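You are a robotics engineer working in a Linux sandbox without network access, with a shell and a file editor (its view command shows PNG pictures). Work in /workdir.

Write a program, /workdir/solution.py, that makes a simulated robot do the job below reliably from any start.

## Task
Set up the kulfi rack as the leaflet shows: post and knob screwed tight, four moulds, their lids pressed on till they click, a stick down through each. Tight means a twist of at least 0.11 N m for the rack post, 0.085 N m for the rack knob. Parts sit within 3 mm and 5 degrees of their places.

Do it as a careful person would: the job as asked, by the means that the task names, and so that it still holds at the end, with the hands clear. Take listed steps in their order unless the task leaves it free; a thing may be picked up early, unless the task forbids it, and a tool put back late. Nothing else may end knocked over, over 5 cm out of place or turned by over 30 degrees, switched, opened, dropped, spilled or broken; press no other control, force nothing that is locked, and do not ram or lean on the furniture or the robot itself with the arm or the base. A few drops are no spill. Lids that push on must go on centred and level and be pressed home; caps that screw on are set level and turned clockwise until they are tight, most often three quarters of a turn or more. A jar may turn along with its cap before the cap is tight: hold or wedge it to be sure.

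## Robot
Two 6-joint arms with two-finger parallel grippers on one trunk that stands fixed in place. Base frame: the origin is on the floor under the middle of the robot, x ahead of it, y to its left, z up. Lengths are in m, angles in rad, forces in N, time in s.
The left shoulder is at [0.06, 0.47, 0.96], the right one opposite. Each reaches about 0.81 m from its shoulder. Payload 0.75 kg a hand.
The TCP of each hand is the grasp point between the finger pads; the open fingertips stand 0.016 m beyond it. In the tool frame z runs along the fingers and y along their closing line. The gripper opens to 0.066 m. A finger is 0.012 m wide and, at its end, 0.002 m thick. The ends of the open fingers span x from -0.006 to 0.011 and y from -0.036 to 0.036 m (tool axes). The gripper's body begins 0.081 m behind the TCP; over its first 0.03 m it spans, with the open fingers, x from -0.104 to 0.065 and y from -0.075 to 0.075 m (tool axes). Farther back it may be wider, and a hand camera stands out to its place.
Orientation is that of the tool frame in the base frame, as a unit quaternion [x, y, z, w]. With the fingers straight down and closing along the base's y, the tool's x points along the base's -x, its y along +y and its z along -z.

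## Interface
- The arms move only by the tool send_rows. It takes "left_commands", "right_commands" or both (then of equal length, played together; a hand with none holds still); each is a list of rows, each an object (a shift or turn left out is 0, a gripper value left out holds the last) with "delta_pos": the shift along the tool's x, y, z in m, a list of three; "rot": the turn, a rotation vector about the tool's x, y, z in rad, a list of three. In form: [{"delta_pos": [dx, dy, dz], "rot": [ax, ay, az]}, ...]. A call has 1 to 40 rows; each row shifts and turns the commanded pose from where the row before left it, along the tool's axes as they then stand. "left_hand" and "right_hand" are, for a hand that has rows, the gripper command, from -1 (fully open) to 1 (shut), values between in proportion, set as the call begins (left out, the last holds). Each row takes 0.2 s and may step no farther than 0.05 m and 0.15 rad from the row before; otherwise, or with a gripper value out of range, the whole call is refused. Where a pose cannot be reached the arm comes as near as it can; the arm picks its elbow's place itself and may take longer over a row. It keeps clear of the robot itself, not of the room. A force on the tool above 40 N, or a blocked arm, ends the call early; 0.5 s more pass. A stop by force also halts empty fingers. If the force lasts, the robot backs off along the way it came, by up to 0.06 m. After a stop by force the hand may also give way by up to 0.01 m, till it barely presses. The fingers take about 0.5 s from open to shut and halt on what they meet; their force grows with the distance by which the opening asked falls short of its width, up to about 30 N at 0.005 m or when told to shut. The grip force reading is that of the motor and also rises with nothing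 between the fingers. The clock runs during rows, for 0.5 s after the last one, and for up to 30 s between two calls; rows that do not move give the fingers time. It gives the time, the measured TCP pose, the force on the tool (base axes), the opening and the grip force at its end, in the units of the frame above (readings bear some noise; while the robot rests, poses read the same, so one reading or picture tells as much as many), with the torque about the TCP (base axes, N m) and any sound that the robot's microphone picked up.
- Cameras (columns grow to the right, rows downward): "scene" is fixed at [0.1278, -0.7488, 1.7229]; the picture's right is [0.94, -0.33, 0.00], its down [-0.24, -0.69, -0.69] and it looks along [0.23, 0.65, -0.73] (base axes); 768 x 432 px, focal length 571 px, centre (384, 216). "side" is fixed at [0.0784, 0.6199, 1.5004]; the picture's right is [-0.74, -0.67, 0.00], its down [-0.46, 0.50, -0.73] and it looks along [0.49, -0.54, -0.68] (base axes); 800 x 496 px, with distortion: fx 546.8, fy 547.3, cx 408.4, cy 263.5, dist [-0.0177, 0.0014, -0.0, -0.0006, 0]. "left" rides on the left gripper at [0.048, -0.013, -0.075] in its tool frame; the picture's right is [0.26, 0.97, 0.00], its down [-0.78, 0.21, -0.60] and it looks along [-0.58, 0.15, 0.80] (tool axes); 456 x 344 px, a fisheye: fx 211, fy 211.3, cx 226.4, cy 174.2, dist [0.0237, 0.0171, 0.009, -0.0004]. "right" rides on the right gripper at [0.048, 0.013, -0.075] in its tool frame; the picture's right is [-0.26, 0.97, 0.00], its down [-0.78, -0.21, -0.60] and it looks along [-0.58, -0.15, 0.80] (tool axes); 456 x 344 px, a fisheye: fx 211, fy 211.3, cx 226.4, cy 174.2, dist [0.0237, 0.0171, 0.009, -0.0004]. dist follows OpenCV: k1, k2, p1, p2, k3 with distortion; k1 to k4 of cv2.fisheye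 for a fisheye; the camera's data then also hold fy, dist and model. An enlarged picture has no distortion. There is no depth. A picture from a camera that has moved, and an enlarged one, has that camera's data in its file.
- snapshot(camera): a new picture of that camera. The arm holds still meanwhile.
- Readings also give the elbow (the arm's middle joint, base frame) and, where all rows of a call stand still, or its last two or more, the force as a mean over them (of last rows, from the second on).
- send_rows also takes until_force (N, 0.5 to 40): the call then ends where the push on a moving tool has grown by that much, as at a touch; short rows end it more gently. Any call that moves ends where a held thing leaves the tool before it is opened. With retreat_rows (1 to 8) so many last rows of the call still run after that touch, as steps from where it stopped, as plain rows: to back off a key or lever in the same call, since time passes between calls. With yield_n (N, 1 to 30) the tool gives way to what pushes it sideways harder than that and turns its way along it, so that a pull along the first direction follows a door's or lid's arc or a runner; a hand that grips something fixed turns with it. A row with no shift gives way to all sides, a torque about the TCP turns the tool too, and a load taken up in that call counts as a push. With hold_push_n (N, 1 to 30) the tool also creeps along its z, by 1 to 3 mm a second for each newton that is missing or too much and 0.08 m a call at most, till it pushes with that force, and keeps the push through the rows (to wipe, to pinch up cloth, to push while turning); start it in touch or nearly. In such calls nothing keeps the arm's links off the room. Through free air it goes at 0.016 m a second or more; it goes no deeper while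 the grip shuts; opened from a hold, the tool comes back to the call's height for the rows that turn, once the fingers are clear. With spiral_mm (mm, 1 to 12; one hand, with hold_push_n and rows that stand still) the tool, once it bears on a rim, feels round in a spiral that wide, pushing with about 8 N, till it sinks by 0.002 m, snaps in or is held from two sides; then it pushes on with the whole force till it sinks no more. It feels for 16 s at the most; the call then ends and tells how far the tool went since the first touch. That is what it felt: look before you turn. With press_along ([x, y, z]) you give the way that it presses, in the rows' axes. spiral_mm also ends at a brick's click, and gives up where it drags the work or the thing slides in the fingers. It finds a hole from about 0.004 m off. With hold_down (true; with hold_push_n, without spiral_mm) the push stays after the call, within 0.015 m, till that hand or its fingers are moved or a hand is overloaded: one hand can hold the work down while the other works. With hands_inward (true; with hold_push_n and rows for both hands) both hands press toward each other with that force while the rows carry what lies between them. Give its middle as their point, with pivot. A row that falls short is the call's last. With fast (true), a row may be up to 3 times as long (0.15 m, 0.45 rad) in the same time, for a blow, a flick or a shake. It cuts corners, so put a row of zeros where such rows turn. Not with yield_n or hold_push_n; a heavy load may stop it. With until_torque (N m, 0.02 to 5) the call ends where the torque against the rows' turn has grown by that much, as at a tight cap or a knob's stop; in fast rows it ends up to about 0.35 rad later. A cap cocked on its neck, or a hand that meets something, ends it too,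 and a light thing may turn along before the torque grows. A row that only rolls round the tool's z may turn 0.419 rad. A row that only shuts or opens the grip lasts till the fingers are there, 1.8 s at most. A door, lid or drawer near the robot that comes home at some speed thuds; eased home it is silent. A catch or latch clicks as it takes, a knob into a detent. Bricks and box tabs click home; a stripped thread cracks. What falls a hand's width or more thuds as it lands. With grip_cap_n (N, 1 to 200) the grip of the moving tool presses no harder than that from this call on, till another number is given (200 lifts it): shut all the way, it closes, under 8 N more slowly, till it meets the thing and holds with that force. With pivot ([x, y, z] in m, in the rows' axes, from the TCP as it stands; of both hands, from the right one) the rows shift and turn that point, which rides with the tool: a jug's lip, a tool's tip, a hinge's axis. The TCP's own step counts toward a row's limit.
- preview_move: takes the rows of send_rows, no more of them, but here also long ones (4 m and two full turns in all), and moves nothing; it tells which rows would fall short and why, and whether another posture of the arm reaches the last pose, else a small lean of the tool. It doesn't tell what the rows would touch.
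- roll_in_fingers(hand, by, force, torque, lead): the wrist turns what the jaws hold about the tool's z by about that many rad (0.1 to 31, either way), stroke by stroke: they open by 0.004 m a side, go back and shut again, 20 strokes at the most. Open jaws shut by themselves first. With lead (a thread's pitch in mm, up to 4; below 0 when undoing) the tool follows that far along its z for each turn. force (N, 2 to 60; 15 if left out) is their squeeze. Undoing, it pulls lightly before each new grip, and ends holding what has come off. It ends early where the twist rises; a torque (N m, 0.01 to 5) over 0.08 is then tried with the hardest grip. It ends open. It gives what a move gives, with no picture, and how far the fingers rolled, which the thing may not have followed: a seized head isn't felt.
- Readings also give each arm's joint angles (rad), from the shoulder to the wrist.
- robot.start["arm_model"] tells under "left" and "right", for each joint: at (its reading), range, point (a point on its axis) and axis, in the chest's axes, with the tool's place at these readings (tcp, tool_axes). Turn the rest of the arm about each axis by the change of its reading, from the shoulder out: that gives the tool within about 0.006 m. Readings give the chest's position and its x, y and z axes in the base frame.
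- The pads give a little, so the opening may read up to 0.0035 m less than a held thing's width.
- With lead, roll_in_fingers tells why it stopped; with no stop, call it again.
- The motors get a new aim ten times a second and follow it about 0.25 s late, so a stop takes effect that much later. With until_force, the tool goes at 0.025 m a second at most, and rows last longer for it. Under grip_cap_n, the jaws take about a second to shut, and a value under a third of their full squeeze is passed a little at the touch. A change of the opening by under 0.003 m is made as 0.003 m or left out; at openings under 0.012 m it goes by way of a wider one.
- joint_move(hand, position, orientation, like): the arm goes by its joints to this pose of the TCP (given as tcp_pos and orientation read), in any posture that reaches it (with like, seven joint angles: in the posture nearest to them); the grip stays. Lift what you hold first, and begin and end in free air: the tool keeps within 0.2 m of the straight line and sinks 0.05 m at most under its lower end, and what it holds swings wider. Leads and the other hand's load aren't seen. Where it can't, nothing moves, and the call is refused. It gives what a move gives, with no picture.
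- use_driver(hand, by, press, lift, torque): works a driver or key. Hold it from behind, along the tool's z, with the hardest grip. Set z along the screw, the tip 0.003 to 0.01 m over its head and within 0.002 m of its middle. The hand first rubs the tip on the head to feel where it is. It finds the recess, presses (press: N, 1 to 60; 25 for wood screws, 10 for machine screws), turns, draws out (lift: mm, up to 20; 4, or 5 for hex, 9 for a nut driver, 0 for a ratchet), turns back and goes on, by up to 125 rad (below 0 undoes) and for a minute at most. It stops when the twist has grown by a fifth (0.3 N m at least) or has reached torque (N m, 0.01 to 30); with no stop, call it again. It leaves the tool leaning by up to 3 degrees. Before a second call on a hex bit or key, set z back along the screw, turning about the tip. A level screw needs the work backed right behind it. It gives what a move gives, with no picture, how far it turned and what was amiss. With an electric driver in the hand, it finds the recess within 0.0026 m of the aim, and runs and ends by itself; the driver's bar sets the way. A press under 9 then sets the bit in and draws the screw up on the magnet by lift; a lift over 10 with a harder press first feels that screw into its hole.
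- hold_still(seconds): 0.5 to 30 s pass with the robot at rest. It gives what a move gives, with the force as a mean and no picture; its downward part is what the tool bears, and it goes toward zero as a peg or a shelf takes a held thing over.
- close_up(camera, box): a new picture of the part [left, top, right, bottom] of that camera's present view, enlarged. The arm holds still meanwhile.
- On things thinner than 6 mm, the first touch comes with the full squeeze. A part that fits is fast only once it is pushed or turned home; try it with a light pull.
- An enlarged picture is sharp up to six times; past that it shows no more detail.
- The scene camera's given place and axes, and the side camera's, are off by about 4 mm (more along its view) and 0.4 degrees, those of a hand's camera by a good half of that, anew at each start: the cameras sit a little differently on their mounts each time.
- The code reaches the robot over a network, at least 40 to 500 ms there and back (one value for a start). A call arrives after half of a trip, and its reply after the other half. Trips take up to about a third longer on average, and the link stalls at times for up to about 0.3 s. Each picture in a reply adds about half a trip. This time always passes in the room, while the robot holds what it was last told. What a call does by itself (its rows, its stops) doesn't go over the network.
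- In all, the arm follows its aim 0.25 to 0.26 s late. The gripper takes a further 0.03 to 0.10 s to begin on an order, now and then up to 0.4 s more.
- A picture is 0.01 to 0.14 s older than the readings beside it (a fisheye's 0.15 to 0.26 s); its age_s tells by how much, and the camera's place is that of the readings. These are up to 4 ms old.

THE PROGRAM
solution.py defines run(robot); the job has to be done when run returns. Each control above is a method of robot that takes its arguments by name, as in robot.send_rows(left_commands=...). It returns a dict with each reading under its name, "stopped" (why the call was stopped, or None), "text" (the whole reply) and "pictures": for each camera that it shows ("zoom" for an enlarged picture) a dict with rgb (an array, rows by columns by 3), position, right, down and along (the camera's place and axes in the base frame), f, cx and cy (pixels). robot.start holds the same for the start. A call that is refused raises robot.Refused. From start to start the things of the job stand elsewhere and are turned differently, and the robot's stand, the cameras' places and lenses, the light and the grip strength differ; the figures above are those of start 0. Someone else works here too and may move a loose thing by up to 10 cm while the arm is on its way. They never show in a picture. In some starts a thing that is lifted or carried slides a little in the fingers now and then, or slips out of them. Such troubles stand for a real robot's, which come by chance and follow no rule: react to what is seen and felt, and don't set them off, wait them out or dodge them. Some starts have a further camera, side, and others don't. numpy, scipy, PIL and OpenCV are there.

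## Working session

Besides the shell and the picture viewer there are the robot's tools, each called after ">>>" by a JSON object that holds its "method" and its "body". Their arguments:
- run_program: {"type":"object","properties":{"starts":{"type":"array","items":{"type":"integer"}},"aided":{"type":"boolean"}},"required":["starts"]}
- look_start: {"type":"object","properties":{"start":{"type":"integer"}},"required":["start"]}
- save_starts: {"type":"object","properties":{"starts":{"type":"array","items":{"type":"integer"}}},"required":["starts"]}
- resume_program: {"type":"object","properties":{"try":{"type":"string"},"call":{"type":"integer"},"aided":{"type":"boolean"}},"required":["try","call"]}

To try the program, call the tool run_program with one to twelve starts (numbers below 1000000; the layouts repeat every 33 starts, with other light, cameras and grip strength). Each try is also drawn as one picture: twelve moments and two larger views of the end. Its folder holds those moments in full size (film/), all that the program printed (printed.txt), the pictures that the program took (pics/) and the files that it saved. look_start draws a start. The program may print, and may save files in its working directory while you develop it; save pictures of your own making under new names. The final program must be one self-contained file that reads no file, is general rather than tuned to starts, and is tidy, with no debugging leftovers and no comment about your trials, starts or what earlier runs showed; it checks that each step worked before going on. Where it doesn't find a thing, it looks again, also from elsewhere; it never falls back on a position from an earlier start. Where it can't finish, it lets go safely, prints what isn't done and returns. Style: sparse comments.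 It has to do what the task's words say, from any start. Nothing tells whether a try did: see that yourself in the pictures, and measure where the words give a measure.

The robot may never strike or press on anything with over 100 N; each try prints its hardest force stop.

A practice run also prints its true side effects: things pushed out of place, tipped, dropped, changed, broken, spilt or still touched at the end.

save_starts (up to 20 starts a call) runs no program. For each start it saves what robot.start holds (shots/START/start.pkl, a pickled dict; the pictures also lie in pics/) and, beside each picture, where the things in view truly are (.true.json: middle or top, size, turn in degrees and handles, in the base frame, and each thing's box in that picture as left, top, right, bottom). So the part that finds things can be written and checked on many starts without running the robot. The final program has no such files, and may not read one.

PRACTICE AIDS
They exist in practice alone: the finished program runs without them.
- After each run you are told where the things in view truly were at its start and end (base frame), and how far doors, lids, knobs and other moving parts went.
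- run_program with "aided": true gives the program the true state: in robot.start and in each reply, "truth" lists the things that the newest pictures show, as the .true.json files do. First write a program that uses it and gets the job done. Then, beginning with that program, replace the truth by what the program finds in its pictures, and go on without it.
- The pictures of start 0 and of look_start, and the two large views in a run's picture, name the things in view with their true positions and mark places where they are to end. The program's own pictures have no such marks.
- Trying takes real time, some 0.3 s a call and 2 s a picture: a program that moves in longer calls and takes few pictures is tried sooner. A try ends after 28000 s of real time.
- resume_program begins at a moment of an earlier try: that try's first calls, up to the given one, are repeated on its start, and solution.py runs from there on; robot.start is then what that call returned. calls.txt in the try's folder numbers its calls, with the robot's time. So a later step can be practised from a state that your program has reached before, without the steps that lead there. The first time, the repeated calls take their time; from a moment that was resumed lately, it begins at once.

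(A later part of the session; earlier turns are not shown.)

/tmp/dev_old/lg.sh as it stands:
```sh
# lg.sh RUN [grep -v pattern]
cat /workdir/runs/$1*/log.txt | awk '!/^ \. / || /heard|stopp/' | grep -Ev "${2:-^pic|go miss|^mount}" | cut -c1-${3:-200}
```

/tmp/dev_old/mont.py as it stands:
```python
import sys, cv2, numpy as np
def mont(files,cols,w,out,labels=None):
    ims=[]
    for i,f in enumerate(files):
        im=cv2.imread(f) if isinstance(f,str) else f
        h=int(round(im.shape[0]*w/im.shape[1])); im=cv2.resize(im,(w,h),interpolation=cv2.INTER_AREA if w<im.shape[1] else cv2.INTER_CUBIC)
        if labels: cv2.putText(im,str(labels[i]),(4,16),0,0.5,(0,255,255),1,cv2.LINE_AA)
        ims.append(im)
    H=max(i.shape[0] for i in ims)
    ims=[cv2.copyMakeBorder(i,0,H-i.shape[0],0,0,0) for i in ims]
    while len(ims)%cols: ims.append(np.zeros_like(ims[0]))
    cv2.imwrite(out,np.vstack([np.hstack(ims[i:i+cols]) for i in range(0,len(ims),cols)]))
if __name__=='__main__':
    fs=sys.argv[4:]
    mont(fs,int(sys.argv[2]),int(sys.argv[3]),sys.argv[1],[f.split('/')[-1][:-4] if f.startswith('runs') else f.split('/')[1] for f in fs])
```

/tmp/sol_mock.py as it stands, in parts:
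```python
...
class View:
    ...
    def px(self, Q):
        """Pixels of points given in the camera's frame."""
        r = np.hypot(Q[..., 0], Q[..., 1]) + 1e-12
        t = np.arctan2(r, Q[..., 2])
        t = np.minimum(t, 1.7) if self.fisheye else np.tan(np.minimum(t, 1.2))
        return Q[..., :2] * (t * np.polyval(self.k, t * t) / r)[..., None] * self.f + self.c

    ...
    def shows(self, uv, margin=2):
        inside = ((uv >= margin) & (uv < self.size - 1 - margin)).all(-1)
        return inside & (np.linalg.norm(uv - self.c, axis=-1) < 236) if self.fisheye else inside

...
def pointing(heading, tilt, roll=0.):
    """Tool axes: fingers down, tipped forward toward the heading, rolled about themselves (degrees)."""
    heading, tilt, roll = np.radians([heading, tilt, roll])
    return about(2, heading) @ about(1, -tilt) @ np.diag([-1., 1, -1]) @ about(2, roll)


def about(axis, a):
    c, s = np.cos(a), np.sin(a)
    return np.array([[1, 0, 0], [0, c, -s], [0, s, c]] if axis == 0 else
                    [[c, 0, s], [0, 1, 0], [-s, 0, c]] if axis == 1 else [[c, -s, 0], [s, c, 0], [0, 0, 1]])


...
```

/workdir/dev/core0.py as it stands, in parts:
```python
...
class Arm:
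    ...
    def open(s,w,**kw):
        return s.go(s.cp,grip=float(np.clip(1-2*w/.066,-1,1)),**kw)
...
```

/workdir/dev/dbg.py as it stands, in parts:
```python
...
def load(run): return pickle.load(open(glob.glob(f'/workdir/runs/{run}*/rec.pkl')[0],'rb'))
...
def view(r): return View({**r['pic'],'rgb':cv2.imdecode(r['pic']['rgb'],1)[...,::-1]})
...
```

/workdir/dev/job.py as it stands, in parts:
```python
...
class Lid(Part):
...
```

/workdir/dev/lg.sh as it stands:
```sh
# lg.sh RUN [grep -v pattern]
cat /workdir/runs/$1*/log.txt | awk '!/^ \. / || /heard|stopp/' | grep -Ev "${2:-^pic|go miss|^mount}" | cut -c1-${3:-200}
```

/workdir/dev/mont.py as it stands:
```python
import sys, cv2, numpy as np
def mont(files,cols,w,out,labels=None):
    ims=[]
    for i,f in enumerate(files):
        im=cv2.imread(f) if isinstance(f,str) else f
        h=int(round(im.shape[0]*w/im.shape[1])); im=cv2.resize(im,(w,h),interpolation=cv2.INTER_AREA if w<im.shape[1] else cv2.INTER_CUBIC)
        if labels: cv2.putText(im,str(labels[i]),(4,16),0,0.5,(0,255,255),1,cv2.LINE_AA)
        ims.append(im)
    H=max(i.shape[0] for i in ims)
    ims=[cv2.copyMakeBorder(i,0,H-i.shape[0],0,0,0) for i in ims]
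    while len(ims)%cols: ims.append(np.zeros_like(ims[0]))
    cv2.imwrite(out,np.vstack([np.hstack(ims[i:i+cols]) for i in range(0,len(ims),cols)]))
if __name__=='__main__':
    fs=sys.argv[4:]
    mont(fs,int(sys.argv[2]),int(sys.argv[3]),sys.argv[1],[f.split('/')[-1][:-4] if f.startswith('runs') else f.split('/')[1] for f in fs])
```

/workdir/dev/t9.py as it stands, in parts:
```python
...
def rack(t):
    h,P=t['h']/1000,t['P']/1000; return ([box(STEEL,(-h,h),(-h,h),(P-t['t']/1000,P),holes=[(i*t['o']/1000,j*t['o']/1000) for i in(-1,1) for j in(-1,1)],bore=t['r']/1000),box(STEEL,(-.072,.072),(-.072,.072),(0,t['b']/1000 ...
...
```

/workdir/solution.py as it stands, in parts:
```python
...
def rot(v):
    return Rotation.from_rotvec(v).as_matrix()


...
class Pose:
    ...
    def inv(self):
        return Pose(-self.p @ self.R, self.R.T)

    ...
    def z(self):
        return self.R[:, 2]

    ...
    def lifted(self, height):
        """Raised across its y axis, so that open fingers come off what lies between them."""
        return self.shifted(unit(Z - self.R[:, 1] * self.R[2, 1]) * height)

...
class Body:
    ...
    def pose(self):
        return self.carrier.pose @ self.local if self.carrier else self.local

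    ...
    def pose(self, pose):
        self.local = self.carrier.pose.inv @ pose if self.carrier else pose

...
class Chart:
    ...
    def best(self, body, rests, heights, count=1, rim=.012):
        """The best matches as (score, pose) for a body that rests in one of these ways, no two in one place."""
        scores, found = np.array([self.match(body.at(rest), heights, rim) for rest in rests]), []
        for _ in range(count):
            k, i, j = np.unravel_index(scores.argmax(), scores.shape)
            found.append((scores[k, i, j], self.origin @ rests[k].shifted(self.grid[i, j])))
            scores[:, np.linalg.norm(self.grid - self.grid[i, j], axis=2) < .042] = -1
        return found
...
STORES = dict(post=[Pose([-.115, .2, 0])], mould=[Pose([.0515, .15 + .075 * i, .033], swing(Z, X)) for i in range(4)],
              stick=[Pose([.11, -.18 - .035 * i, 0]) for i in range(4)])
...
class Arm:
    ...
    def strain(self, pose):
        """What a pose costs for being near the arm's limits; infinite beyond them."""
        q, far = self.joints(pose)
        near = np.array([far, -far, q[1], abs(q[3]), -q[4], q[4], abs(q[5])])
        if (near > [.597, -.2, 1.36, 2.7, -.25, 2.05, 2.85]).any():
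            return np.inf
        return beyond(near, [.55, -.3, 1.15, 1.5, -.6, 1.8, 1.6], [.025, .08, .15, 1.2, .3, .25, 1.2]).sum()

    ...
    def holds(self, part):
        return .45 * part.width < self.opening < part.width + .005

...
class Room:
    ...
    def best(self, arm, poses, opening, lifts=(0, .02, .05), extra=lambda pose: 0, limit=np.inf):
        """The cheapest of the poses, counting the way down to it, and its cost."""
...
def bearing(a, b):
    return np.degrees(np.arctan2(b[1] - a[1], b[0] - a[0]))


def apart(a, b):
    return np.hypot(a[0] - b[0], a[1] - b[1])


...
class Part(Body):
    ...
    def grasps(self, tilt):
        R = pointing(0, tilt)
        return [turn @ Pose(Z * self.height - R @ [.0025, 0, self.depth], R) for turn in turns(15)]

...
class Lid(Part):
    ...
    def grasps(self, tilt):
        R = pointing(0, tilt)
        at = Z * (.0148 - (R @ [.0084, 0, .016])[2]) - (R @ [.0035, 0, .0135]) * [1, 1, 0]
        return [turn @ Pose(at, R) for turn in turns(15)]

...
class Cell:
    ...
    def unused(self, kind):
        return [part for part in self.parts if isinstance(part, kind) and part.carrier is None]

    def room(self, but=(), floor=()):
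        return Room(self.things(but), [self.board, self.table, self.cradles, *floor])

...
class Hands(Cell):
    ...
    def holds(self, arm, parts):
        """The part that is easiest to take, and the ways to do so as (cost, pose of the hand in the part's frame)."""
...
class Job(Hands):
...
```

>>> {"method": "run_program", "body": {"starts": [34], "aided": true}}

```text
start 34: the program ran to its end; ended at 70 s after 41 calls; force stops 0; side effects: none; picture: runs/022_start34/film.png
truly, at the start (base frame, m): kulfi mould middle [0.486, 0.03, 0.775], turned -90.0 degrees; bamboo stick middle [0.579, -0.3, 0.809], turned -90.0 degrees; kulfi mould middle [0.486, 0.105, 0.775], turned -90.0 degrees; bamboo stick middle [0.579, -0.335, 0.809], turned -90.0 degrees; kulfi mould middle [0.486, 0.18, 0.775], turned -90.0 degrees; bamboo stick middle [0.579, -0.37, 0.809], turned -90.0 degrees; kulfi mould middle [0.486, 0.255, 0.775], turned -90.0 degrees; bamboo stick middle [0.579, -0.405, 0.809], turned -90.0 degrees; rack post middle [0.354, 0.08, 0.796], turned -90.0 degrees; rack knob middle [0.586, 0.248, 0.757], turned 98.0 degrees; mould lid middle [0.324, -0.468, 0.753], turned -102.0 degrees; mould lid middle [0.338, -0.368, 0.753], turned -56.0 degrees; mould lid middle [0.674, -0.246, 0.747], turned 178.0 degrees; mould lid middle [0.376, -0.173, 0.753], turned 74.0 degrees; kulfi rack middle [0.519, -0.12, 0.794], turned -90.0 degrees; green parts board middle [0.469, -0.12, 0.756], turned -90.0 degrees
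truly, at the end (base frame, m): kulfi mould middle [0.486, 0.03, 0.775], turned -90.0 degrees; bamboo stick middle [0.579, -0.3, 0.809], turned -90.0 degrees; kulfi mould middle [0.486, 0.105, 0.775], turned -90.0 degrees; bamboo stick middle [0.579, -0.335, 0.809], turned -90.0 degrees; kulfi mould middle [0.486, 0.18, 0.775], turned -90.0 degrees; bamboo stick middle [0.579, -0.37, 0.809], turned -90.0 degrees; kulfi mould middle [0.486, 0.255, 0.775], turned -90.0 degrees; bamboo stick middle [0.579, -0.405, 0.809], turned -90.0 degrees; rack post middle [0.354, 0.08, 0.796], turned -90.0 degrees; rack knob middle [0.586, 0.248, 0.757], turned 99.0 degrees; mould lid middle [0.324, -0.468, 0.753], turned -102.0 degrees; mould lid middle [0.338, -0.368, 0.753], turned -56.0 degrees; mould lid middle [0.674, -0.246, 0.747], turned 178.0 degrees; mould lid middle [0.369, -0.31, 0.753], turned 28.0 degrees; kulfi rack middle [0.38, -0.112, 0.794], turned -91.0 degrees; green parts board middle [0.469, -0.12, 0.756], turned -90.0 degrees
CRASH ^
  File "solution.py", line 1660, in mark
    if name==STOP: raise Trouble('stop')
                   ^^^^^^^^^^^^^^^^^^^^^
<run_path>.Trouble: stop
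```

```bash
cd /workdir; sh dev/lg.sh 022 'XX' 150 | head -70;  awk '/## lid 4/{f=1} f{print} /TROUBLE/{if(f)exit}' /tmp/mock/0/log.txt | cut -c1-170 | tail -3; grep -m3 'refine lid' /tmp/mock/0/log.txt;  awk '/## stick 3/{f=1} f{print} /TROUBLE/{if(f)exit}' /tmp/mock/3/log.txt | cut -c1-170 | tail -7
```

```text
## finding the parts t 2 cpu 0
  refine board <[474.6 -110.1 742.0] z[0.0 -0.0 1.0]> (0.8)
  refine board <[477.0 -121.9 742.0] z[0.0 0.0 1.0]> (0.74)
watch right 2 False
  go miss [0 1 -1 6 2 -2] q [0.12 0.49 1.27 0 1.38 0]
pic 0 r  [9.1 0.3 1.9] [2.1 1.6 -1.3] 239 0.74
mount [-1.96 -2.8 1.01 2.18 -0.28 -2.61] 0.724
pic 2 r  [0.4 -0.1 0.1] [0 0.1 0] 262 0.77
watch left 6.67 True
mount [-0.66 -2.01 0.29 1.44 0.39 -0.72] 0.706
pic 4 l  [9 6.3 1.6] [1.5 0.8 -0.3] 473 0.68
watch right 3.11 False
  go miss [-2 0 -1 -1 -5 2] q [0.72 0.45 1.54 -0.5 0.83 1.06]
pic 5 r  [1.1 1.4 1.2] [0.2 0.2 -0.5] 373 0.71
pic 6 r  [0.1 -0.1 0.2] [0 0 0] 379 0.69
watch left 4.22 False
  go miss [0 0 -1 0 1 1] q [-0.49 0.76 1.03 -0.41 0.99 0.9]
pic 7 l  [2.7 -2 0.1] [0 0.5 -0.1] 381 0.68
pic 8 l  [0.1 0 0] [0 0 0] 382 0.69
  found rack 0.683 <[527.8 -114.0 742.0] z[0.0 0.0 1.0]>
  refine rack <[524.6 -113.4 742.0] z[-0.002 -0.002 1.0]> (0.69)
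  found knob 0.841 <[594.0 251.9 742.0] z[0.0 0.0 1.0]>
  refine knob <[594.2 252.4 742.0] z[0.0 0.0 1.0]> (0.77)
  found lid 0.885 <[671.8 -240.1 742.0] z[0.0 0.0 1.0]>
  refine lid <[674.6 -240.5 737.9] z[0.322 -0.0 0.947]> (0.6)
  found lid 0.837 <[383.8 -168.0 742.0] z[0.0 0.0 1.0]>
  refine lid <[382.4 -169.9 742.0] z[-0.0 -0.0 1.0]> (0.77)
  found lid 0.663 <[671.8 -240.1 742.0] z[0.0 0.0 1.0]>
  refine lid <[673.7 -240.5 737.8] z[0.322 -0.0 0.947]> (0.64)
  found lid 0.651 <[671.8 -240.1 742.0] z[0.0 0.0 1.0]>
  refine lid <[673.7 -240.4 737.8] z[0.322 -0.0 0.947]> (0.65)
## bringing the rack within reach t 16 cpu 4
spot [385.8 -106 742] (0.662 0.489)
## clear lid <[382.4 -169.9 742.0] z[-0.0 -0.0 1.0]> right <[375.7 -306.0 742.0] z[0.0 0.0 1.0]> 0.295
  go miss [-1 0 -1 -2 6 5] q [0.8 0.63 1.61 -0.18 0.79 0.92]
pic 9 r  [1.3 1.4 1.6] [0.2 0.2 0.1] 413 0.63 (lid <[381.9 -167.1 741.9] z[-0.0 -0.0 1.0]> 107 0.61)
  refine lid <[382.0 -167.1 741.9] z[-0.0 0.0 1.0]> (0.61)
pic 10 r  [-0.3 0.4 0.1] [0.1 0 0] 461 0.63 (lid <[381.5 -167.2 741.9] z[0.0 0.0 1.0]> 114 0.66)
at grasp [0.28 0.39 0.86 3.2 -5.78 0.07]
pic 11 r  [0.6 0.5 -1] [-0.1 0 -0.2] 328 0.72 (lid <[381.5 -169.6 796.4] z[-0.013 -0.001 1.0]> 86 0.81)
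  go miss [-2 -1 -1 0 1 -1] q [0.56 0.46 1.89 -0.22 0.77 1.51]
pic 12 r  [-0.2 -1.8 -1.6] [-0.2 0.1 0.1] 215 0.79 (lid <[376.3 -307.5 790.4] z[0.01 0.004 1.0]> 86 0.68)
pic 13 r  [0.4 -1.3 0.8] [0.1 0.2 0] 215 0.82 (lid <[374.6 -307.1 741.7] z[-0.0 0.0 1.0]> 102 0.7)
  go miss [0 0 -2 -6 3 2] q [0.74 0.88 0.9 -0.13 1.23 0.78]
pic 14 r  [2.9 -1.3 0.5] [0.1 0.3 -0.2] 756 0.71 (rack <[527.5 -116.5 741.4] z[-0.006 -0.005 1.0]> 498 0.71)
pic 15 r  [0.3 0.2 -0.2] [0.1 0 0.1] 706 0.66
pic 16 r  [0.2 -0.4 1.5] [0.1 0.1 -0.1] 821 0.75 (rack <[386.8 -107.4 741.2] z[-0.004 -0.003 1.0]> 472 0.71)
## the post t 70 cpu 7
Traceback (most recent call last):
  File "solution.py", line 1662, in run
    try: Job(robot).run()
         ~~~~~~~~~~~~~~^^
  File "solution.py", line 1623, in run
    mark(self, name)  #D
    ~~~~^^^^^^^^^^^^
  File "solution.py", line 1660, in mark
    if name==STOP: raise Trouble('stop')
                   ^^^^^^^^^^^^^^^^^^^^^
<run_path>.Trouble: stop

## end t 70 cpu 7
## lid 4 t 737 cpu 69
TROUBLE no way to take a lid
  refine lid <[524.9 -243.3 741.9] z[0.0 -0.0 1.0]> (0.72)
  refine lid <[569.5 -377.5 742.0] z[0.0 0.0 1.0]> (0.7)
  refine lid <[646.8 -265.7 744.3] z[0.474 -0.0 0.88]> (0.46 0.66)
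pic 165 r  [-0.2 0.3 0.7] [0 0 0] 132 0.8 (stick <[286.1 -78.1 850.9] z[0.01 -0.002 1.0]> 60 0.8)
pic 166 l zoom [0 0 -0.1] [0 0 0] 249 0.8 (stick <[285.2 -77.4 851.8] z[0.009 -0.001 1.0]> 76 0.82)
enter [-1.6 0.5 -12.4] [0.009 -0.001 1]
 . 972 r send 23 [290.6 -82.1 894.5] lag [-1 0 -3] F [0 0 0] Tz 0 op 3.8 30 
 . 974 r send 6 [290.7 -82 893.1] lag [-1 0 5] F [0 0 0] Tz 0 op 3.8 30 
foot [0.24 0.11 6.31] [0.009 -0.001 1]
TROUBLE the stick did not go down
```

```bash
cd /workdir; cat > dev/off.py <<'EOF'
import sys,pickle,json,glob,os,time; os.makedirs('/tmp/off',exist_ok=True); os.chdir('/tmp/off')
exec(compile(open('/workdir/solution.py').read(),'/workdir/solution.py','exec'))
np.set_printoptions(suppress=True,precision=3,linewidth=200)
class R0:
    Refused=KeyError
    def __init__(s,n): s.start=pickle.load(open(f'/workdir/shots/{n%33}/start.pkl','rb'))
def job(n):
    J=Job(R0(n)); th={}
    for f in glob.glob(f'/workdir/shots/{n%33}/pics/*.true.json'):
        for t in json.load(open(f))['things']: th[(t['name'],tuple(t['centre']))]=t
    T=list(th.values()); B=[t for t in T if t['name']=='green parts board'][0]['centre']; J.board.pose=B=Pose([B[0],B[1],.742])
    J.rack.pose,J.rack.lost=B@Pose([.05,0,0]),False
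    for kind,seats in STORES.items():
        for p,s in zip([p for p in J.parts if p.name==kind],seats): p.pose,p.lost=B@s,False
    L=J.unused(Lid)
    for t in T:
        c=np.array(t['centre'])
        if t['name']=='rack knob': J.parts[1].pose,J.parts[1].lost=Pose([c[0],c[1],.742]),False
        if t['name']=='mould lid': R=rot(Y*np.radians(t['tilt'])); p=L.pop(); p.pose,p.lost=Pose(c-.011*R[:,2],R),False
    return J
EOF
cat > /tmp/q.py <<'EOF'
exec(open('/workdir/dev/off.py').read())
for n in range(33):
    J=job(n); J.rack.lost=True
    for p in J.unused((Lid,Knob)):
        c=[(J.holds(a,[p])[1] or [(np.inf,)])[0][0] for a in J.arms]
        if min(c)>4:
            a=J.right if p.name=='lid' else J.left; room=J.room([p]); best=[]
            for tilt in range(0,90,5):
                for g in p.grasps(tilt):
                    P=p.pose@g
                    if a.strain(P)<np.inf and a.strain(P.lifted(.05))<np.inf:
                        gap=min(room.gap(a,P.lifted(h),p.opening,-1) for h in(0,.02,.05)); best.append((round(gap*1000,1),round(a.strain(P),1),tilt,round(np.degrees(np.arccos(-P.z[2]))),round(bearing([0,0],P.z))))
            print(n,p.name,(J.board.pose.inv@p.pose.p)[:2],round(np.degrees(np.arccos(p.pose.z[2]))),'d',round(apart(p.pose.p,a.shoulder),2),np.round(c,1),[tuple(map(float,b)) for b in sorted(best)[-2:]])
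EOF
python3 /tmp/q.py
```

```text
0 lid [ 0.182 -0.246] 26 d 0.63 [inf  5.] [(3.5, 1.0, 45.0, 19.0, 0.0), (3.5, 3.6, 40.0, 14.0, 0.0)]
2 lid [ 0.168 -0.23 ] 0 d 0.62 [inf inf] [(-3.7, 4.1, 10.0, 10.0, -15.0), (-2.6, 2.7, 10.0, 10.0, 15.0)]
6 lid [ 0.167 -0.212] 0 d 0.58 [inf inf] [(2.5, 0.3, 5.0, 5.0, 0.0), (2.5, 2.0, 0.0, 0.0, 0.0)]
7 lid [ 0.175 -0.223] 0 d 0.6 [inf inf] [(-0.4, 2.8, 5.0, 5.0, 45.0), (2.1, 3.2, 5.0, 5.0, -30.0)]
9 lid [ 0.187 -0.283] 22 d 0.65 [inf inf] [(1.5, 1.4, 45.0, 23.0, 0.0), (1.5, 4.5, 40.0, 18.0, 0.0)]
16 lid [ 0.166 -0.176] 0 d 0.57 [inf 4.4] [(7.0, 4.7, 15.0, 15.0, 135.0), (10.3, 1.1, 0.0, 0.0, 0.0)]
21 lid [ 0.181 -0.251] 27 d 0.61 [inf inf] [(2.3, 3.6, 35.0, 11.0, 51.0), (5.3, 2.1, 45.0, 31.0, 76.0)]
23 lid [ 0.182 -0.233] 26 d 0.6 [inf inf] [(-0.5, 0.9, 40.0, 21.0, 63.0), (7.2, 3.5, 35.0, 17.0, 73.0)]
32 lid [ 0.178 -0.234] 0 d 0.56 [inf 4.6] [(7.5, 0.4, 0.0, 0.0, 0.0), (8.6, 0.4, 0.0, 0.0, 0.0)]
```

```bash
cd /workdir; cat > /tmp/q.py <<'EOF'
exec(open('/workdir/dev/off.py').read())
def grasp(h,tilt,side,dx=0):
    R=pointing(0,tilt)
    low=min((R@[x,0,.016])[2] for x in(-.0014,.0084))
    at=Z*(.0148-low)-(R@[.0035+dx,0,.0135])*[1,1,0]
    c=Pose(Z*.018)
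    return Pose(R=about(2,np.radians(h)))@c@Pose(R=about(0,np.radians(side)))@c.inv@Pose(at,R)
for n in (0,2,6,7,9,21,23):
    J=job(n); J.rack.lost=True; a=J.right
    p=max(J.unused(Lid),key=lambda p:p.pose.p[0]-abs(J.board.pose.p[1]-.23-p.pose.p[1])); room=J.room([p]); 
    for name,tilts,sides in (('plain',range(0,70,3),[0]),('flip',range(-70,0,3),[0]),('side',range(-40,61,4),[-10,10])):
        best=[]
        for tilt,h,side in product(tilts,range(0,360,5),sides):
            P=p.pose@grasp(h,tilt,side)
            if a.strain(P)<np.inf and a.strain(P.lifted(.05))<np.inf:
                gap=1
                for l in (0,.02,.05):
                    if gap>0: gap=min(gap,room.gap(a,P.lifted(l),p.opening,0))
                best.append((round(gap*1000,1),round(a.strain(P),1),tilt,h,side))
        print(n,name,[tuple(map(float,b)) for b in sorted(best)[-3:]])
EOF
python3 /tmp/q.py; python3 -c "
import pickle;print(pickle.load(open('/workdir/shots/0/start.pkl','rb'))['arm_model']['right']['range'])"
```

```text
0 plain [(3.5, 1.0, 45.0, 0.0, 0.0), (3.5, 2.3, 42.0, 0.0, 0.0), (3.5, 4.4, 39.0, 0.0, 0.0)]
0 flip [(-0.5, 1.0, -58.0, 235.0, 0.0), (-0.0, 1.7, -70.0, 150.0, 0.0), (0.4, 3.4, -43.0, 225.0, 0.0)]
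0 side [(3.3, 0.8, 52.0, 40.0, 10.0), (4.3, 4.2, -40.0, 210.0, -10.0), (7.7, 2.3, 48.0, 40.0, 10.0)]
2 plain [(-0.3, 1.8, 42.0, 85.0, 0.0), (-0.2, 1.1, 21.0, 70.0, 0.0), (-0.0, 2.6, 18.0, 75.0, 0.0)]
2 flip [(-0.2, 1.8, -37.0, 265.0, 0.0), (-0.1, 0.1, -31.0, 165.0, 0.0), (0.4, 5.0, -7.0, 175.0, 0.0)]
2 side [(-0.0, 3.8, 16.0, 115.0, -10.0), (0.8, 3.4, -4.0, 170.0, -10.0), (1.9, 4.0, -4.0, 175.0, -10.0)]
6 plain [(4.9, 3.5, 27.0, 115.0, 0.0), (5.1, 4.1, 30.0, 115.0, 0.0), (6.1, 4.7, 24.0, 120.0, 0.0)]
6 flip [(9.5, 4.9, -13.0, 310.0, 0.0), (9.6, 4.6, -16.0, 305.0, 0.0), (9.7, 4.7, -7.0, 325.0, 0.0)]
6 side [(10.9, 3.2, -20.0, 320.0, 10.0), (11.0, 3.9, -16.0, 330.0, 10.0), (12.5, 2.6, -16.0, 325.0, 10.0)]
7 plain [(5.1, 4.5, 3.0, 325.0, 0.0), (5.3, 4.3, 3.0, 335.0, 0.0), (5.9, 4.4, 3.0, 330.0, 0.0)]
7 flip [(-0.2, 5.0, -1.0, 245.0, 0.0), (-0.1, 0.1, -31.0, 230.0, 0.0), (-0.0, 0.6, -13.0, 165.0, 0.0)]
7 side [(2.5, 3.8, 8.0, 35.0, 10.0), (2.6, 4.3, -4.0, 335.0, 10.0), (4.8, 3.5, -4.0, 330.0, 10.0)]
9 plain [(1.5, 1.4, 45.0, 0.0, 0.0), (1.5, 3.0, 42.0, 0.0, 0.0), (1.6, 4.1, 45.0, 25.0, 0.0)]
9 flip [(-0.1, 0.3, -61.0, 210.0, 0.0), (-0.1, 3.4, -43.0, 165.0, 0.0), (-0.0, 0.1, -67.0, 155.0, 0.0)]
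9 side [(-0.1, 0.3, 48.0, 355.0, 10.0), (2.4, 4.3, 44.0, 15.0, 10.0), (3.3, 3.1, 48.0, 20.0, 10.0)]
21 plain [(3.9, 3.0, 39.0, 35.0, 0.0), (5.3, 2.1, 45.0, 45.0, 0.0), (7.7, 3.7, 42.0, 45.0, 0.0)]
21 flip [(1.8, 3.1, -37.0, 210.0, 0.0), (2.4, 5.3, -34.0, 210.0, 0.0), (2.7, 3.8, -37.0, 215.0, 0.0)]
21 side [(7.1, 1.8, 48.0, 40.0, 10.0), (7.6, 3.1, -40.0, 210.0, -10.0), (7.9, 4.4, -40.0, 215.0, -10.0)]
23 plain [(4.2, 4.3, 33.0, 25.0, 0.0), (4.4, 3.8, 36.0, 345.0, 0.0), (5.2, 2.8, 36.0, 30.0, 0.0)]
23 flip [(-0.1, 0.1, -61.0, 215.0, 0.0), (0.2, 3.3, -43.0, 230.0, 0.0), (3.9, 3.6, -37.0, 220.0, 0.0)]
23 side [(6.5, 2.2, 36.0, 335.0, 10.0), (8.4, 4.6, 32.0, 335.0, 10.0), (10.3, 3.8, 32.0, 340.0, 10.0)]
[[-3.05433, 3.05433], [-1.81514, 1.22173], [0.0, 0.0], [0.03491, 3.10669], [-3.05433, 3.05433], [-1.8326, 2.19911], [-3.05433, 3.05433]]
```

```bash
cd /workdir; cat > /tmp/q.py <<'EOF'
import sys; sys.path.insert(0,'dev'); sys.argv=['x']
exec(open('dev/dbg.py').read())
ims=[]
for run in ('020_start12','020_start45'):
    R=load(run)['rec']; best=[]
    for i,r in enumerate(R):
        if 'bodies' not in r: continue
        B=[Pose(p,M) for n,p,M in r['bodies'] if n=='board'][0]; post=[p for n,p,M in r['bodies'] if n=='post'][0]
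        for j,P in enumerate((B@[-.115,.2,.03],B@[.11,-.18,.04])):
            if j==0 and np.linalg.norm(post-P)<.05: continue
            v=view(r); Q=Pose(*r['eye']).inv@P; uv=v.px(Q)
            if v.shows(uv,30): best.append((j,np.linalg.norm(Q)/v.f[0],i,uv))
    for j in (0,1):
      for b in sorted([b for b in best if b[0]==j],key=lambda b:b[1])[:2]:
        im=cv2.imdecode(R[b[2]]['pic']['rgb'],1); h=max(int(.035/b[1]),20); ims.append(cv2.resize(cv2.getRectSubPix(im,(2*h,2*h),tuple(map(float,b[3]))),(240,240),interpolation=cv2.INTER_CUBIC))
mont(ims,4,240,'/tmp/a.png',list(range(len(ims))))
EOF
python3 /tmp/q.py
```

```text
(no output)
```

View /tmp/a.png

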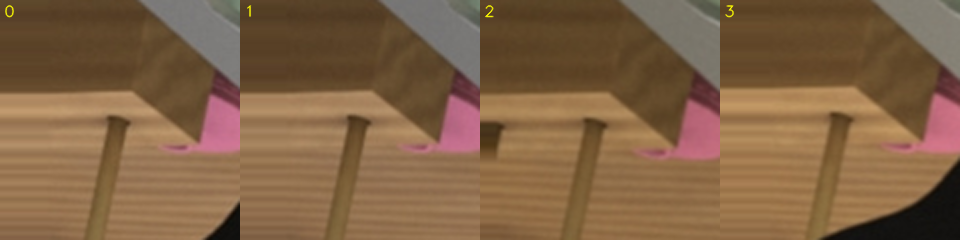

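```bash
cd /workdir; cat > /tmp/q.py <<'EOF'
exec(open('/workdir/dev/off.py').read())
Lid.tilts=range(0,75,5)
for n in (0,2,6,7,9,16,21,23,32):
    J=job(n); J.rack.lost=True; a=J.right
    p=min(J.unused(Lid),key=lambda p:apart(p.pose.p,J.board.pose@[.17,-.23,0])); out=[]
    S=J.unused(Stick)
    for gone in [()]+[(s,) for s in S]+[S[i:i+2] for i in range(3)]+[S]:
        for s in S: s.lost=s in gone
        h=J.holds(a,[p])[1]; out.append(round(float(h[0][0]),1) if h else np.inf)
    print(n,out)
EOF
python3 /tmp/q.py; cat /tmp/mock/*.out | grep -v "no way to take a lid" | uniq | cut -c1-100 | grep -v 'Not done' | tail -40
```

```text
0 [5.0, 5.0, 5.0, 4.2, 4.0, 5.0, 2.2, 1.0, 0.5]
2 [inf, 7.5, 4.4, inf, 8.0, 4.4, 4.4, 6.7, 0.3]
6 [inf, 2.1, 1.3, 2.6, 2.5, 0.1, 1.3, 1.8, 0.0]
7 [inf, 3.8, 0.6, 4.1, inf, 0.6, 0.6, 3.7, 0.1]
9 [inf, inf, inf, inf, 4.5, inf, 6.1, 1.0, 0.7]
16 [1.7, 0.0, 1.4, 1.2, 1.7, 0.0, 0.3, 1.2, 0.0]
21 [6.4, 6.4, 4.9, 1.4, 2.5, 4.2, 1.0, 0.8, 0.5]
23 [5.9, 3.5, 0.8, 1.8, 4.5, 0.8, 0.8, 1.2, 0.4]
32 [1.7, 1.7, 0.0, 0.8, 0.5, 0.0, 0.0, 0.1, 0.0]
MOCK 0 placed 9 t 764 cpu 36 pics 119 hits 2
MOCK 1 placed 8 t 726 cpu 36 pics 112 hits 0
The kulfi rack is set up.
MOCK 10 placed 14 t 1018 cpu 50 pics 178 hits 1
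MOCK 11 placed 8 t 690 cpu 34 pics 106 hits 0
Trouble: the stick did not go down
MOCK 12 placed 13 t 1218 cpu 47 pics 210 hits 0
Trouble: the stick did not go in
MOCK 13 placed 10 t 1119 cpu 47 pics 206 hits 1
Trouble: the stick did not go in
The kulfi rack is set up.
MOCK 14 placed 14 t 1061 cpu 51 pics 191 hits 5
The kulfi rack is set up.
MOCK 15 placed 14 t 1007 cpu 48 pics 177 hits 1
Trouble: the lid did not click
MOCK 16 placed 6 t 789 cpu 33 pics 129 hits 0
Trouble: the right arm has no free way
MOCK 17 placed 0 t 132 cpu 8 pics 21 hits 0
MOCK 2 placed 9 t 778 cpu 39 pics 123 hits 1
Trouble: the stick did not go down
MOCK 3 placed 12 t 1195 cpu 52 pics 206 hits 1
The kulfi rack is set up.
MOCK 4 placed 14 t 1044 cpu 46 pics 178 hits 0
Trouble: the stick did not go in
MOCK 5 placed 13 t 1246 cpu 56 pics 236 hits 2
MOCK 6 placed 8 t 679 cpu 33 pics 103 hits 5
MOCK 7 placed 9 t 821 cpu 42 pics 129 hits 1
MOCK 8 placed 8 t 728 cpu 38 pics 112 hits 1
MOCK 9 placed 9 t 842 cpu 42 pics 136 hits 0
```

```bash
cd /tmp/mock; for n in 1 11 8; do echo "== $n"; grep 'refine lid' $n/log.txt | head -4 | cut -c1-70; done; echo == 17; grep -v '^ \. ' 17/log.txt | awk '{print} /TROUBLE/{exit}' | grep -v '^pic' | tail -7 | cut -c1-200; echo == 13;  awk '{print} /TROUBLE/{exit}' 13/log.txt | grep -v '^pic' | tail -14 | cut -c1-120; for n in 0 2 3 5 6 7 8 10 13 14 15; do grep -E 'HIT|##' $n/log.txt | grep -B1 HIT | grep -v '^--' | cut -c1-40 | tr '\n' ' '; echo; done
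```

```text
== 1
  refine lid <[663.4 -246.7 738.7] z[0.35 0.0 0.937]> (0.53)
  refine lid <[337.3 -366.2 742.1] z[0.0 -0.0 1.0]> (0.7)
  refine lid <[375.5 -172.9 742.0] z[-0.0 -0.0 1.0]> (0.72)
  refine lid <[663.1 -247.1 738.7] z[0.35 0.0 0.937]> (0.47)
== 11
  refine lid <[295.9 -354.1 742.0] z[0.0 -0.0 1.0]> (0.71)
  refine lid <[372.5 -341.4 742.0] z[0.0 -0.0 1.0]> (0.72)
  refine lid <[244.3 26.2 742.0] z[-0.0 -0.0 1.0]> (0.72)
  refine lid <[244.8 27.0 742.1] z[-0.0 -0.0 1.0]> (0.73)
== 8
  refine lid <[351.1 -85.2 742.0] z[0.0 -0.0 1.0]> (0.71)
  refine lid <[615.9 -153.4 737.8] z[0.322 0.001 0.947]> (0.7)
  refine lid <[340.5 -324.5 742.0] z[-0.0 0.0 1.0]> (0.69)
  refine lid <[615.6 -153.4 737.8] z[0.321 0.001 0.947]> (0.65)
== 17
plan Post left 0.252 ((0.7 l) (0.5 r))
  go miss [0 0 1 2 0 0] q [1.26 1.04 0.79 0.05 0.61 -0.08]
at grasp [-0.017 0.002 -0.005 0.021 -0.004 -0.008]
   GRASP post [2.05 -0.35 4.5]
watch left 2 False
no way (0.022 0.022) hand [1.26 1.03 0.78 0.05 0.63 -0.08] [0.21 -0.3 1.92 -0.01 1.34 0.04]
TROUBLE the right arm has no free way
== 13
watch left 0.105 True
 . 842 r send 7 [428.2 -94.4 1013] lag [2 2 -24] F [0 0 0] Tz 0 op 3.8 30 
over [2 -4.8 17.9] [-0.008 0.03 1]
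 . 845 r send 3 [427.1 -93.4 1007] lag [2 1 -24] F [0 0 0] Tz 0 op 3.8 30 
over [0.1 -0.4 12.7] [0.001 -0.005 1]
 . 847 r send 4 [427.6 -93.2 997.3] lag [0 0 -5] F [0 0 0] Tz 0 op 3.8 30 
over [0.29 -0.29 2.99] [0.003 -0.004 1]
 . 852 r send 19 [427.6 -92.9 994.5] lag [1 -1 9] F [0 0 0] Tz 0 op 3.8 30 
enter [0.56 -0.49 1.2] [0.003 -0.001 1]
 . 859 r send 27 [427 -93.1 994.6] lag [1 -1 -7] F [0 0 0] Tz 0 op 3.8 30 
enter [2.32 -0.39 2.46] [-0.016 -0.003 1]
 . 869 r send 37 [426.6 -92.3 994.6] lag [1 -1 -7] F [0 0 0] Tz 0 op 3.8 30 
enter [2.35 1.28 2.89] [-0.02 -0.009 1]
TROUBLE the stick did not go in
## lid 2 t 633 cpu 56    HIT right tips lid -1.47 ## lid 3 t 689 cpu 63    HIT right tips lid -1.96 
## lid 3 t 695 cpu 67    HIT right tips lid -2.06 
## lid 3 t 703 cpu 65    HIT right tips lid -1.89 
## lid 2 t 606 cpu 55    HIT right tips lid -1.22 ## lid 3 t 658 cpu 61    HIT right tips lid -2.02 
## lid 1 t 544 cpu 47    HIT left tips mould -5.51    HIT left hand knob -4.35    HIT left tips mould -5.29    HIT left hand knob -1.34    HIT left tips lid -2 
## lid 1 t 622 cpu 59    HIT right tips lid -1.15 
## lid 2 t 641 cpu 63    HIT right tips lid -1.7 
## lid 3 t 677 cpu 67    HIT right tips lid -2.04 
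## clear lid <[368.5 -181.5 742.0] z[0.0    HIT right tips lid -1.15 
## lid 1 t 574 cpu 50    HIT left tips mould -5.09    HIT left hand knob -2.85    HIT left tips mould -5.73    HIT left tips lid -2.07 ## lid 3 t 678 cpu 64    HIT right tips lid -2.02 
## lid 3 t 672 cpu 63    HIT right tips lid -2.1 
```

```bash
cd /tmp/mock; grep -B7 -A6 -m1 'HIT left tips mould' 6/log.txt | cut -c1-150; awk '{print} /TROUBLE/{exit}' 13/log.txt | grep '^pic' | tail -16 | head -8 | cut -c1-150
```

```text
pic 89 r zoom [0 -0.1 0] [0 0 0] 222 0.79 (lid <[357.2 -34.0 845.1] z[-0.007 -0.008 1.0]> 127 0.8)
enter [0 0 -7.8] [-0.007 -0.008 1]
 . 591 l send 5 [358.6 -34.3 874.8] lag [1 -4 2] F [0 0 0] Tz 0 op 13.4 30 heard: snap
snap 12 [0.099 0.165 0.073]
 . 592 l send 5 [359.3 -35.1 874.9] lag [3 -6 5] F [0 0 0] Tz 0 op 13.4 30 
 . 594 l send 5 [359.8 -36.3 874.6] lag [-1 -2 -6] F [0 0 0] Tz 0 op 13.4 30 
   RELEASE lid True 0.0882
   HIT left tips mould -5.51
   HIT left hand knob -4.35
 . 596 l send 4 open 0.029 [357.3 -31 854] lag [-3 4 -27] F [0 0 0] Tz 0 op 28.6 0 
   HIT left tips mould -5.29
   HIT left hand knob -1.34
   HIT left tips lid -2
 . 598 l send 8 [359.3 -30.6 893.9] lag [-3 3 -33] F [0 0 0] Tz 0 op 28.6 0 
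pic 133 l zoom [0 -0.2 0] [0 0 0] 194 0.6 (lid <[330.7 -142.2 846.8] z[0.015 0.002 1.0]> 98 0.57)
pic 134 l zoom [0.1 0.1 0] [0 0 0] 630 0.64 (rack <[376.7 -116.3 742.8] z[0.004 0.002 1.0]> 68 0.55) (lid <[330.7 -142.1 843.6] z[0.008 0.013 1.0]> 11
pic 135 r  [0.3 -1.4 -1.1] [0 -0.1 0] 377 0.69 (stick <[575.1 -301.3 742.0] z[0.0 0.0 1.0]> 52 0.75)
pic 136 r  [0.2 -0.5 0.1] [0 0 0] 432 0.68 (stick <[574.9 -300.9 741.9] z[0.0 0.0 1.0]> 99 0.65)
pic 137 r  [0 -0.2 -0.5] [0 0 0] 405 0.68 (stick <[575.7 -299.9 801.7] z[0.011 -0.024 1.0]> 91 0.67)
pic 138 r  [-1 1 0] [0.1 0 -0.1] 199 0.82 (stick <[437.1 -79.8 901.2] z[-0.002 0.007 1.0]> 71 0.73)
pic 139 r  [0 0 0] [0 0 0] 80 0.71 (stick <[423.7 -89.9 883.1] z[-0.005 0.022 1.0]> 80 0.68)
pic 140 l zoom [-0.1 -0.4 -0.2] [0 0 0] 233 0.63 (stick <[425.6 -93.9 883.1] z[-0.008 0.03 1.0]> 48 0.27)
```

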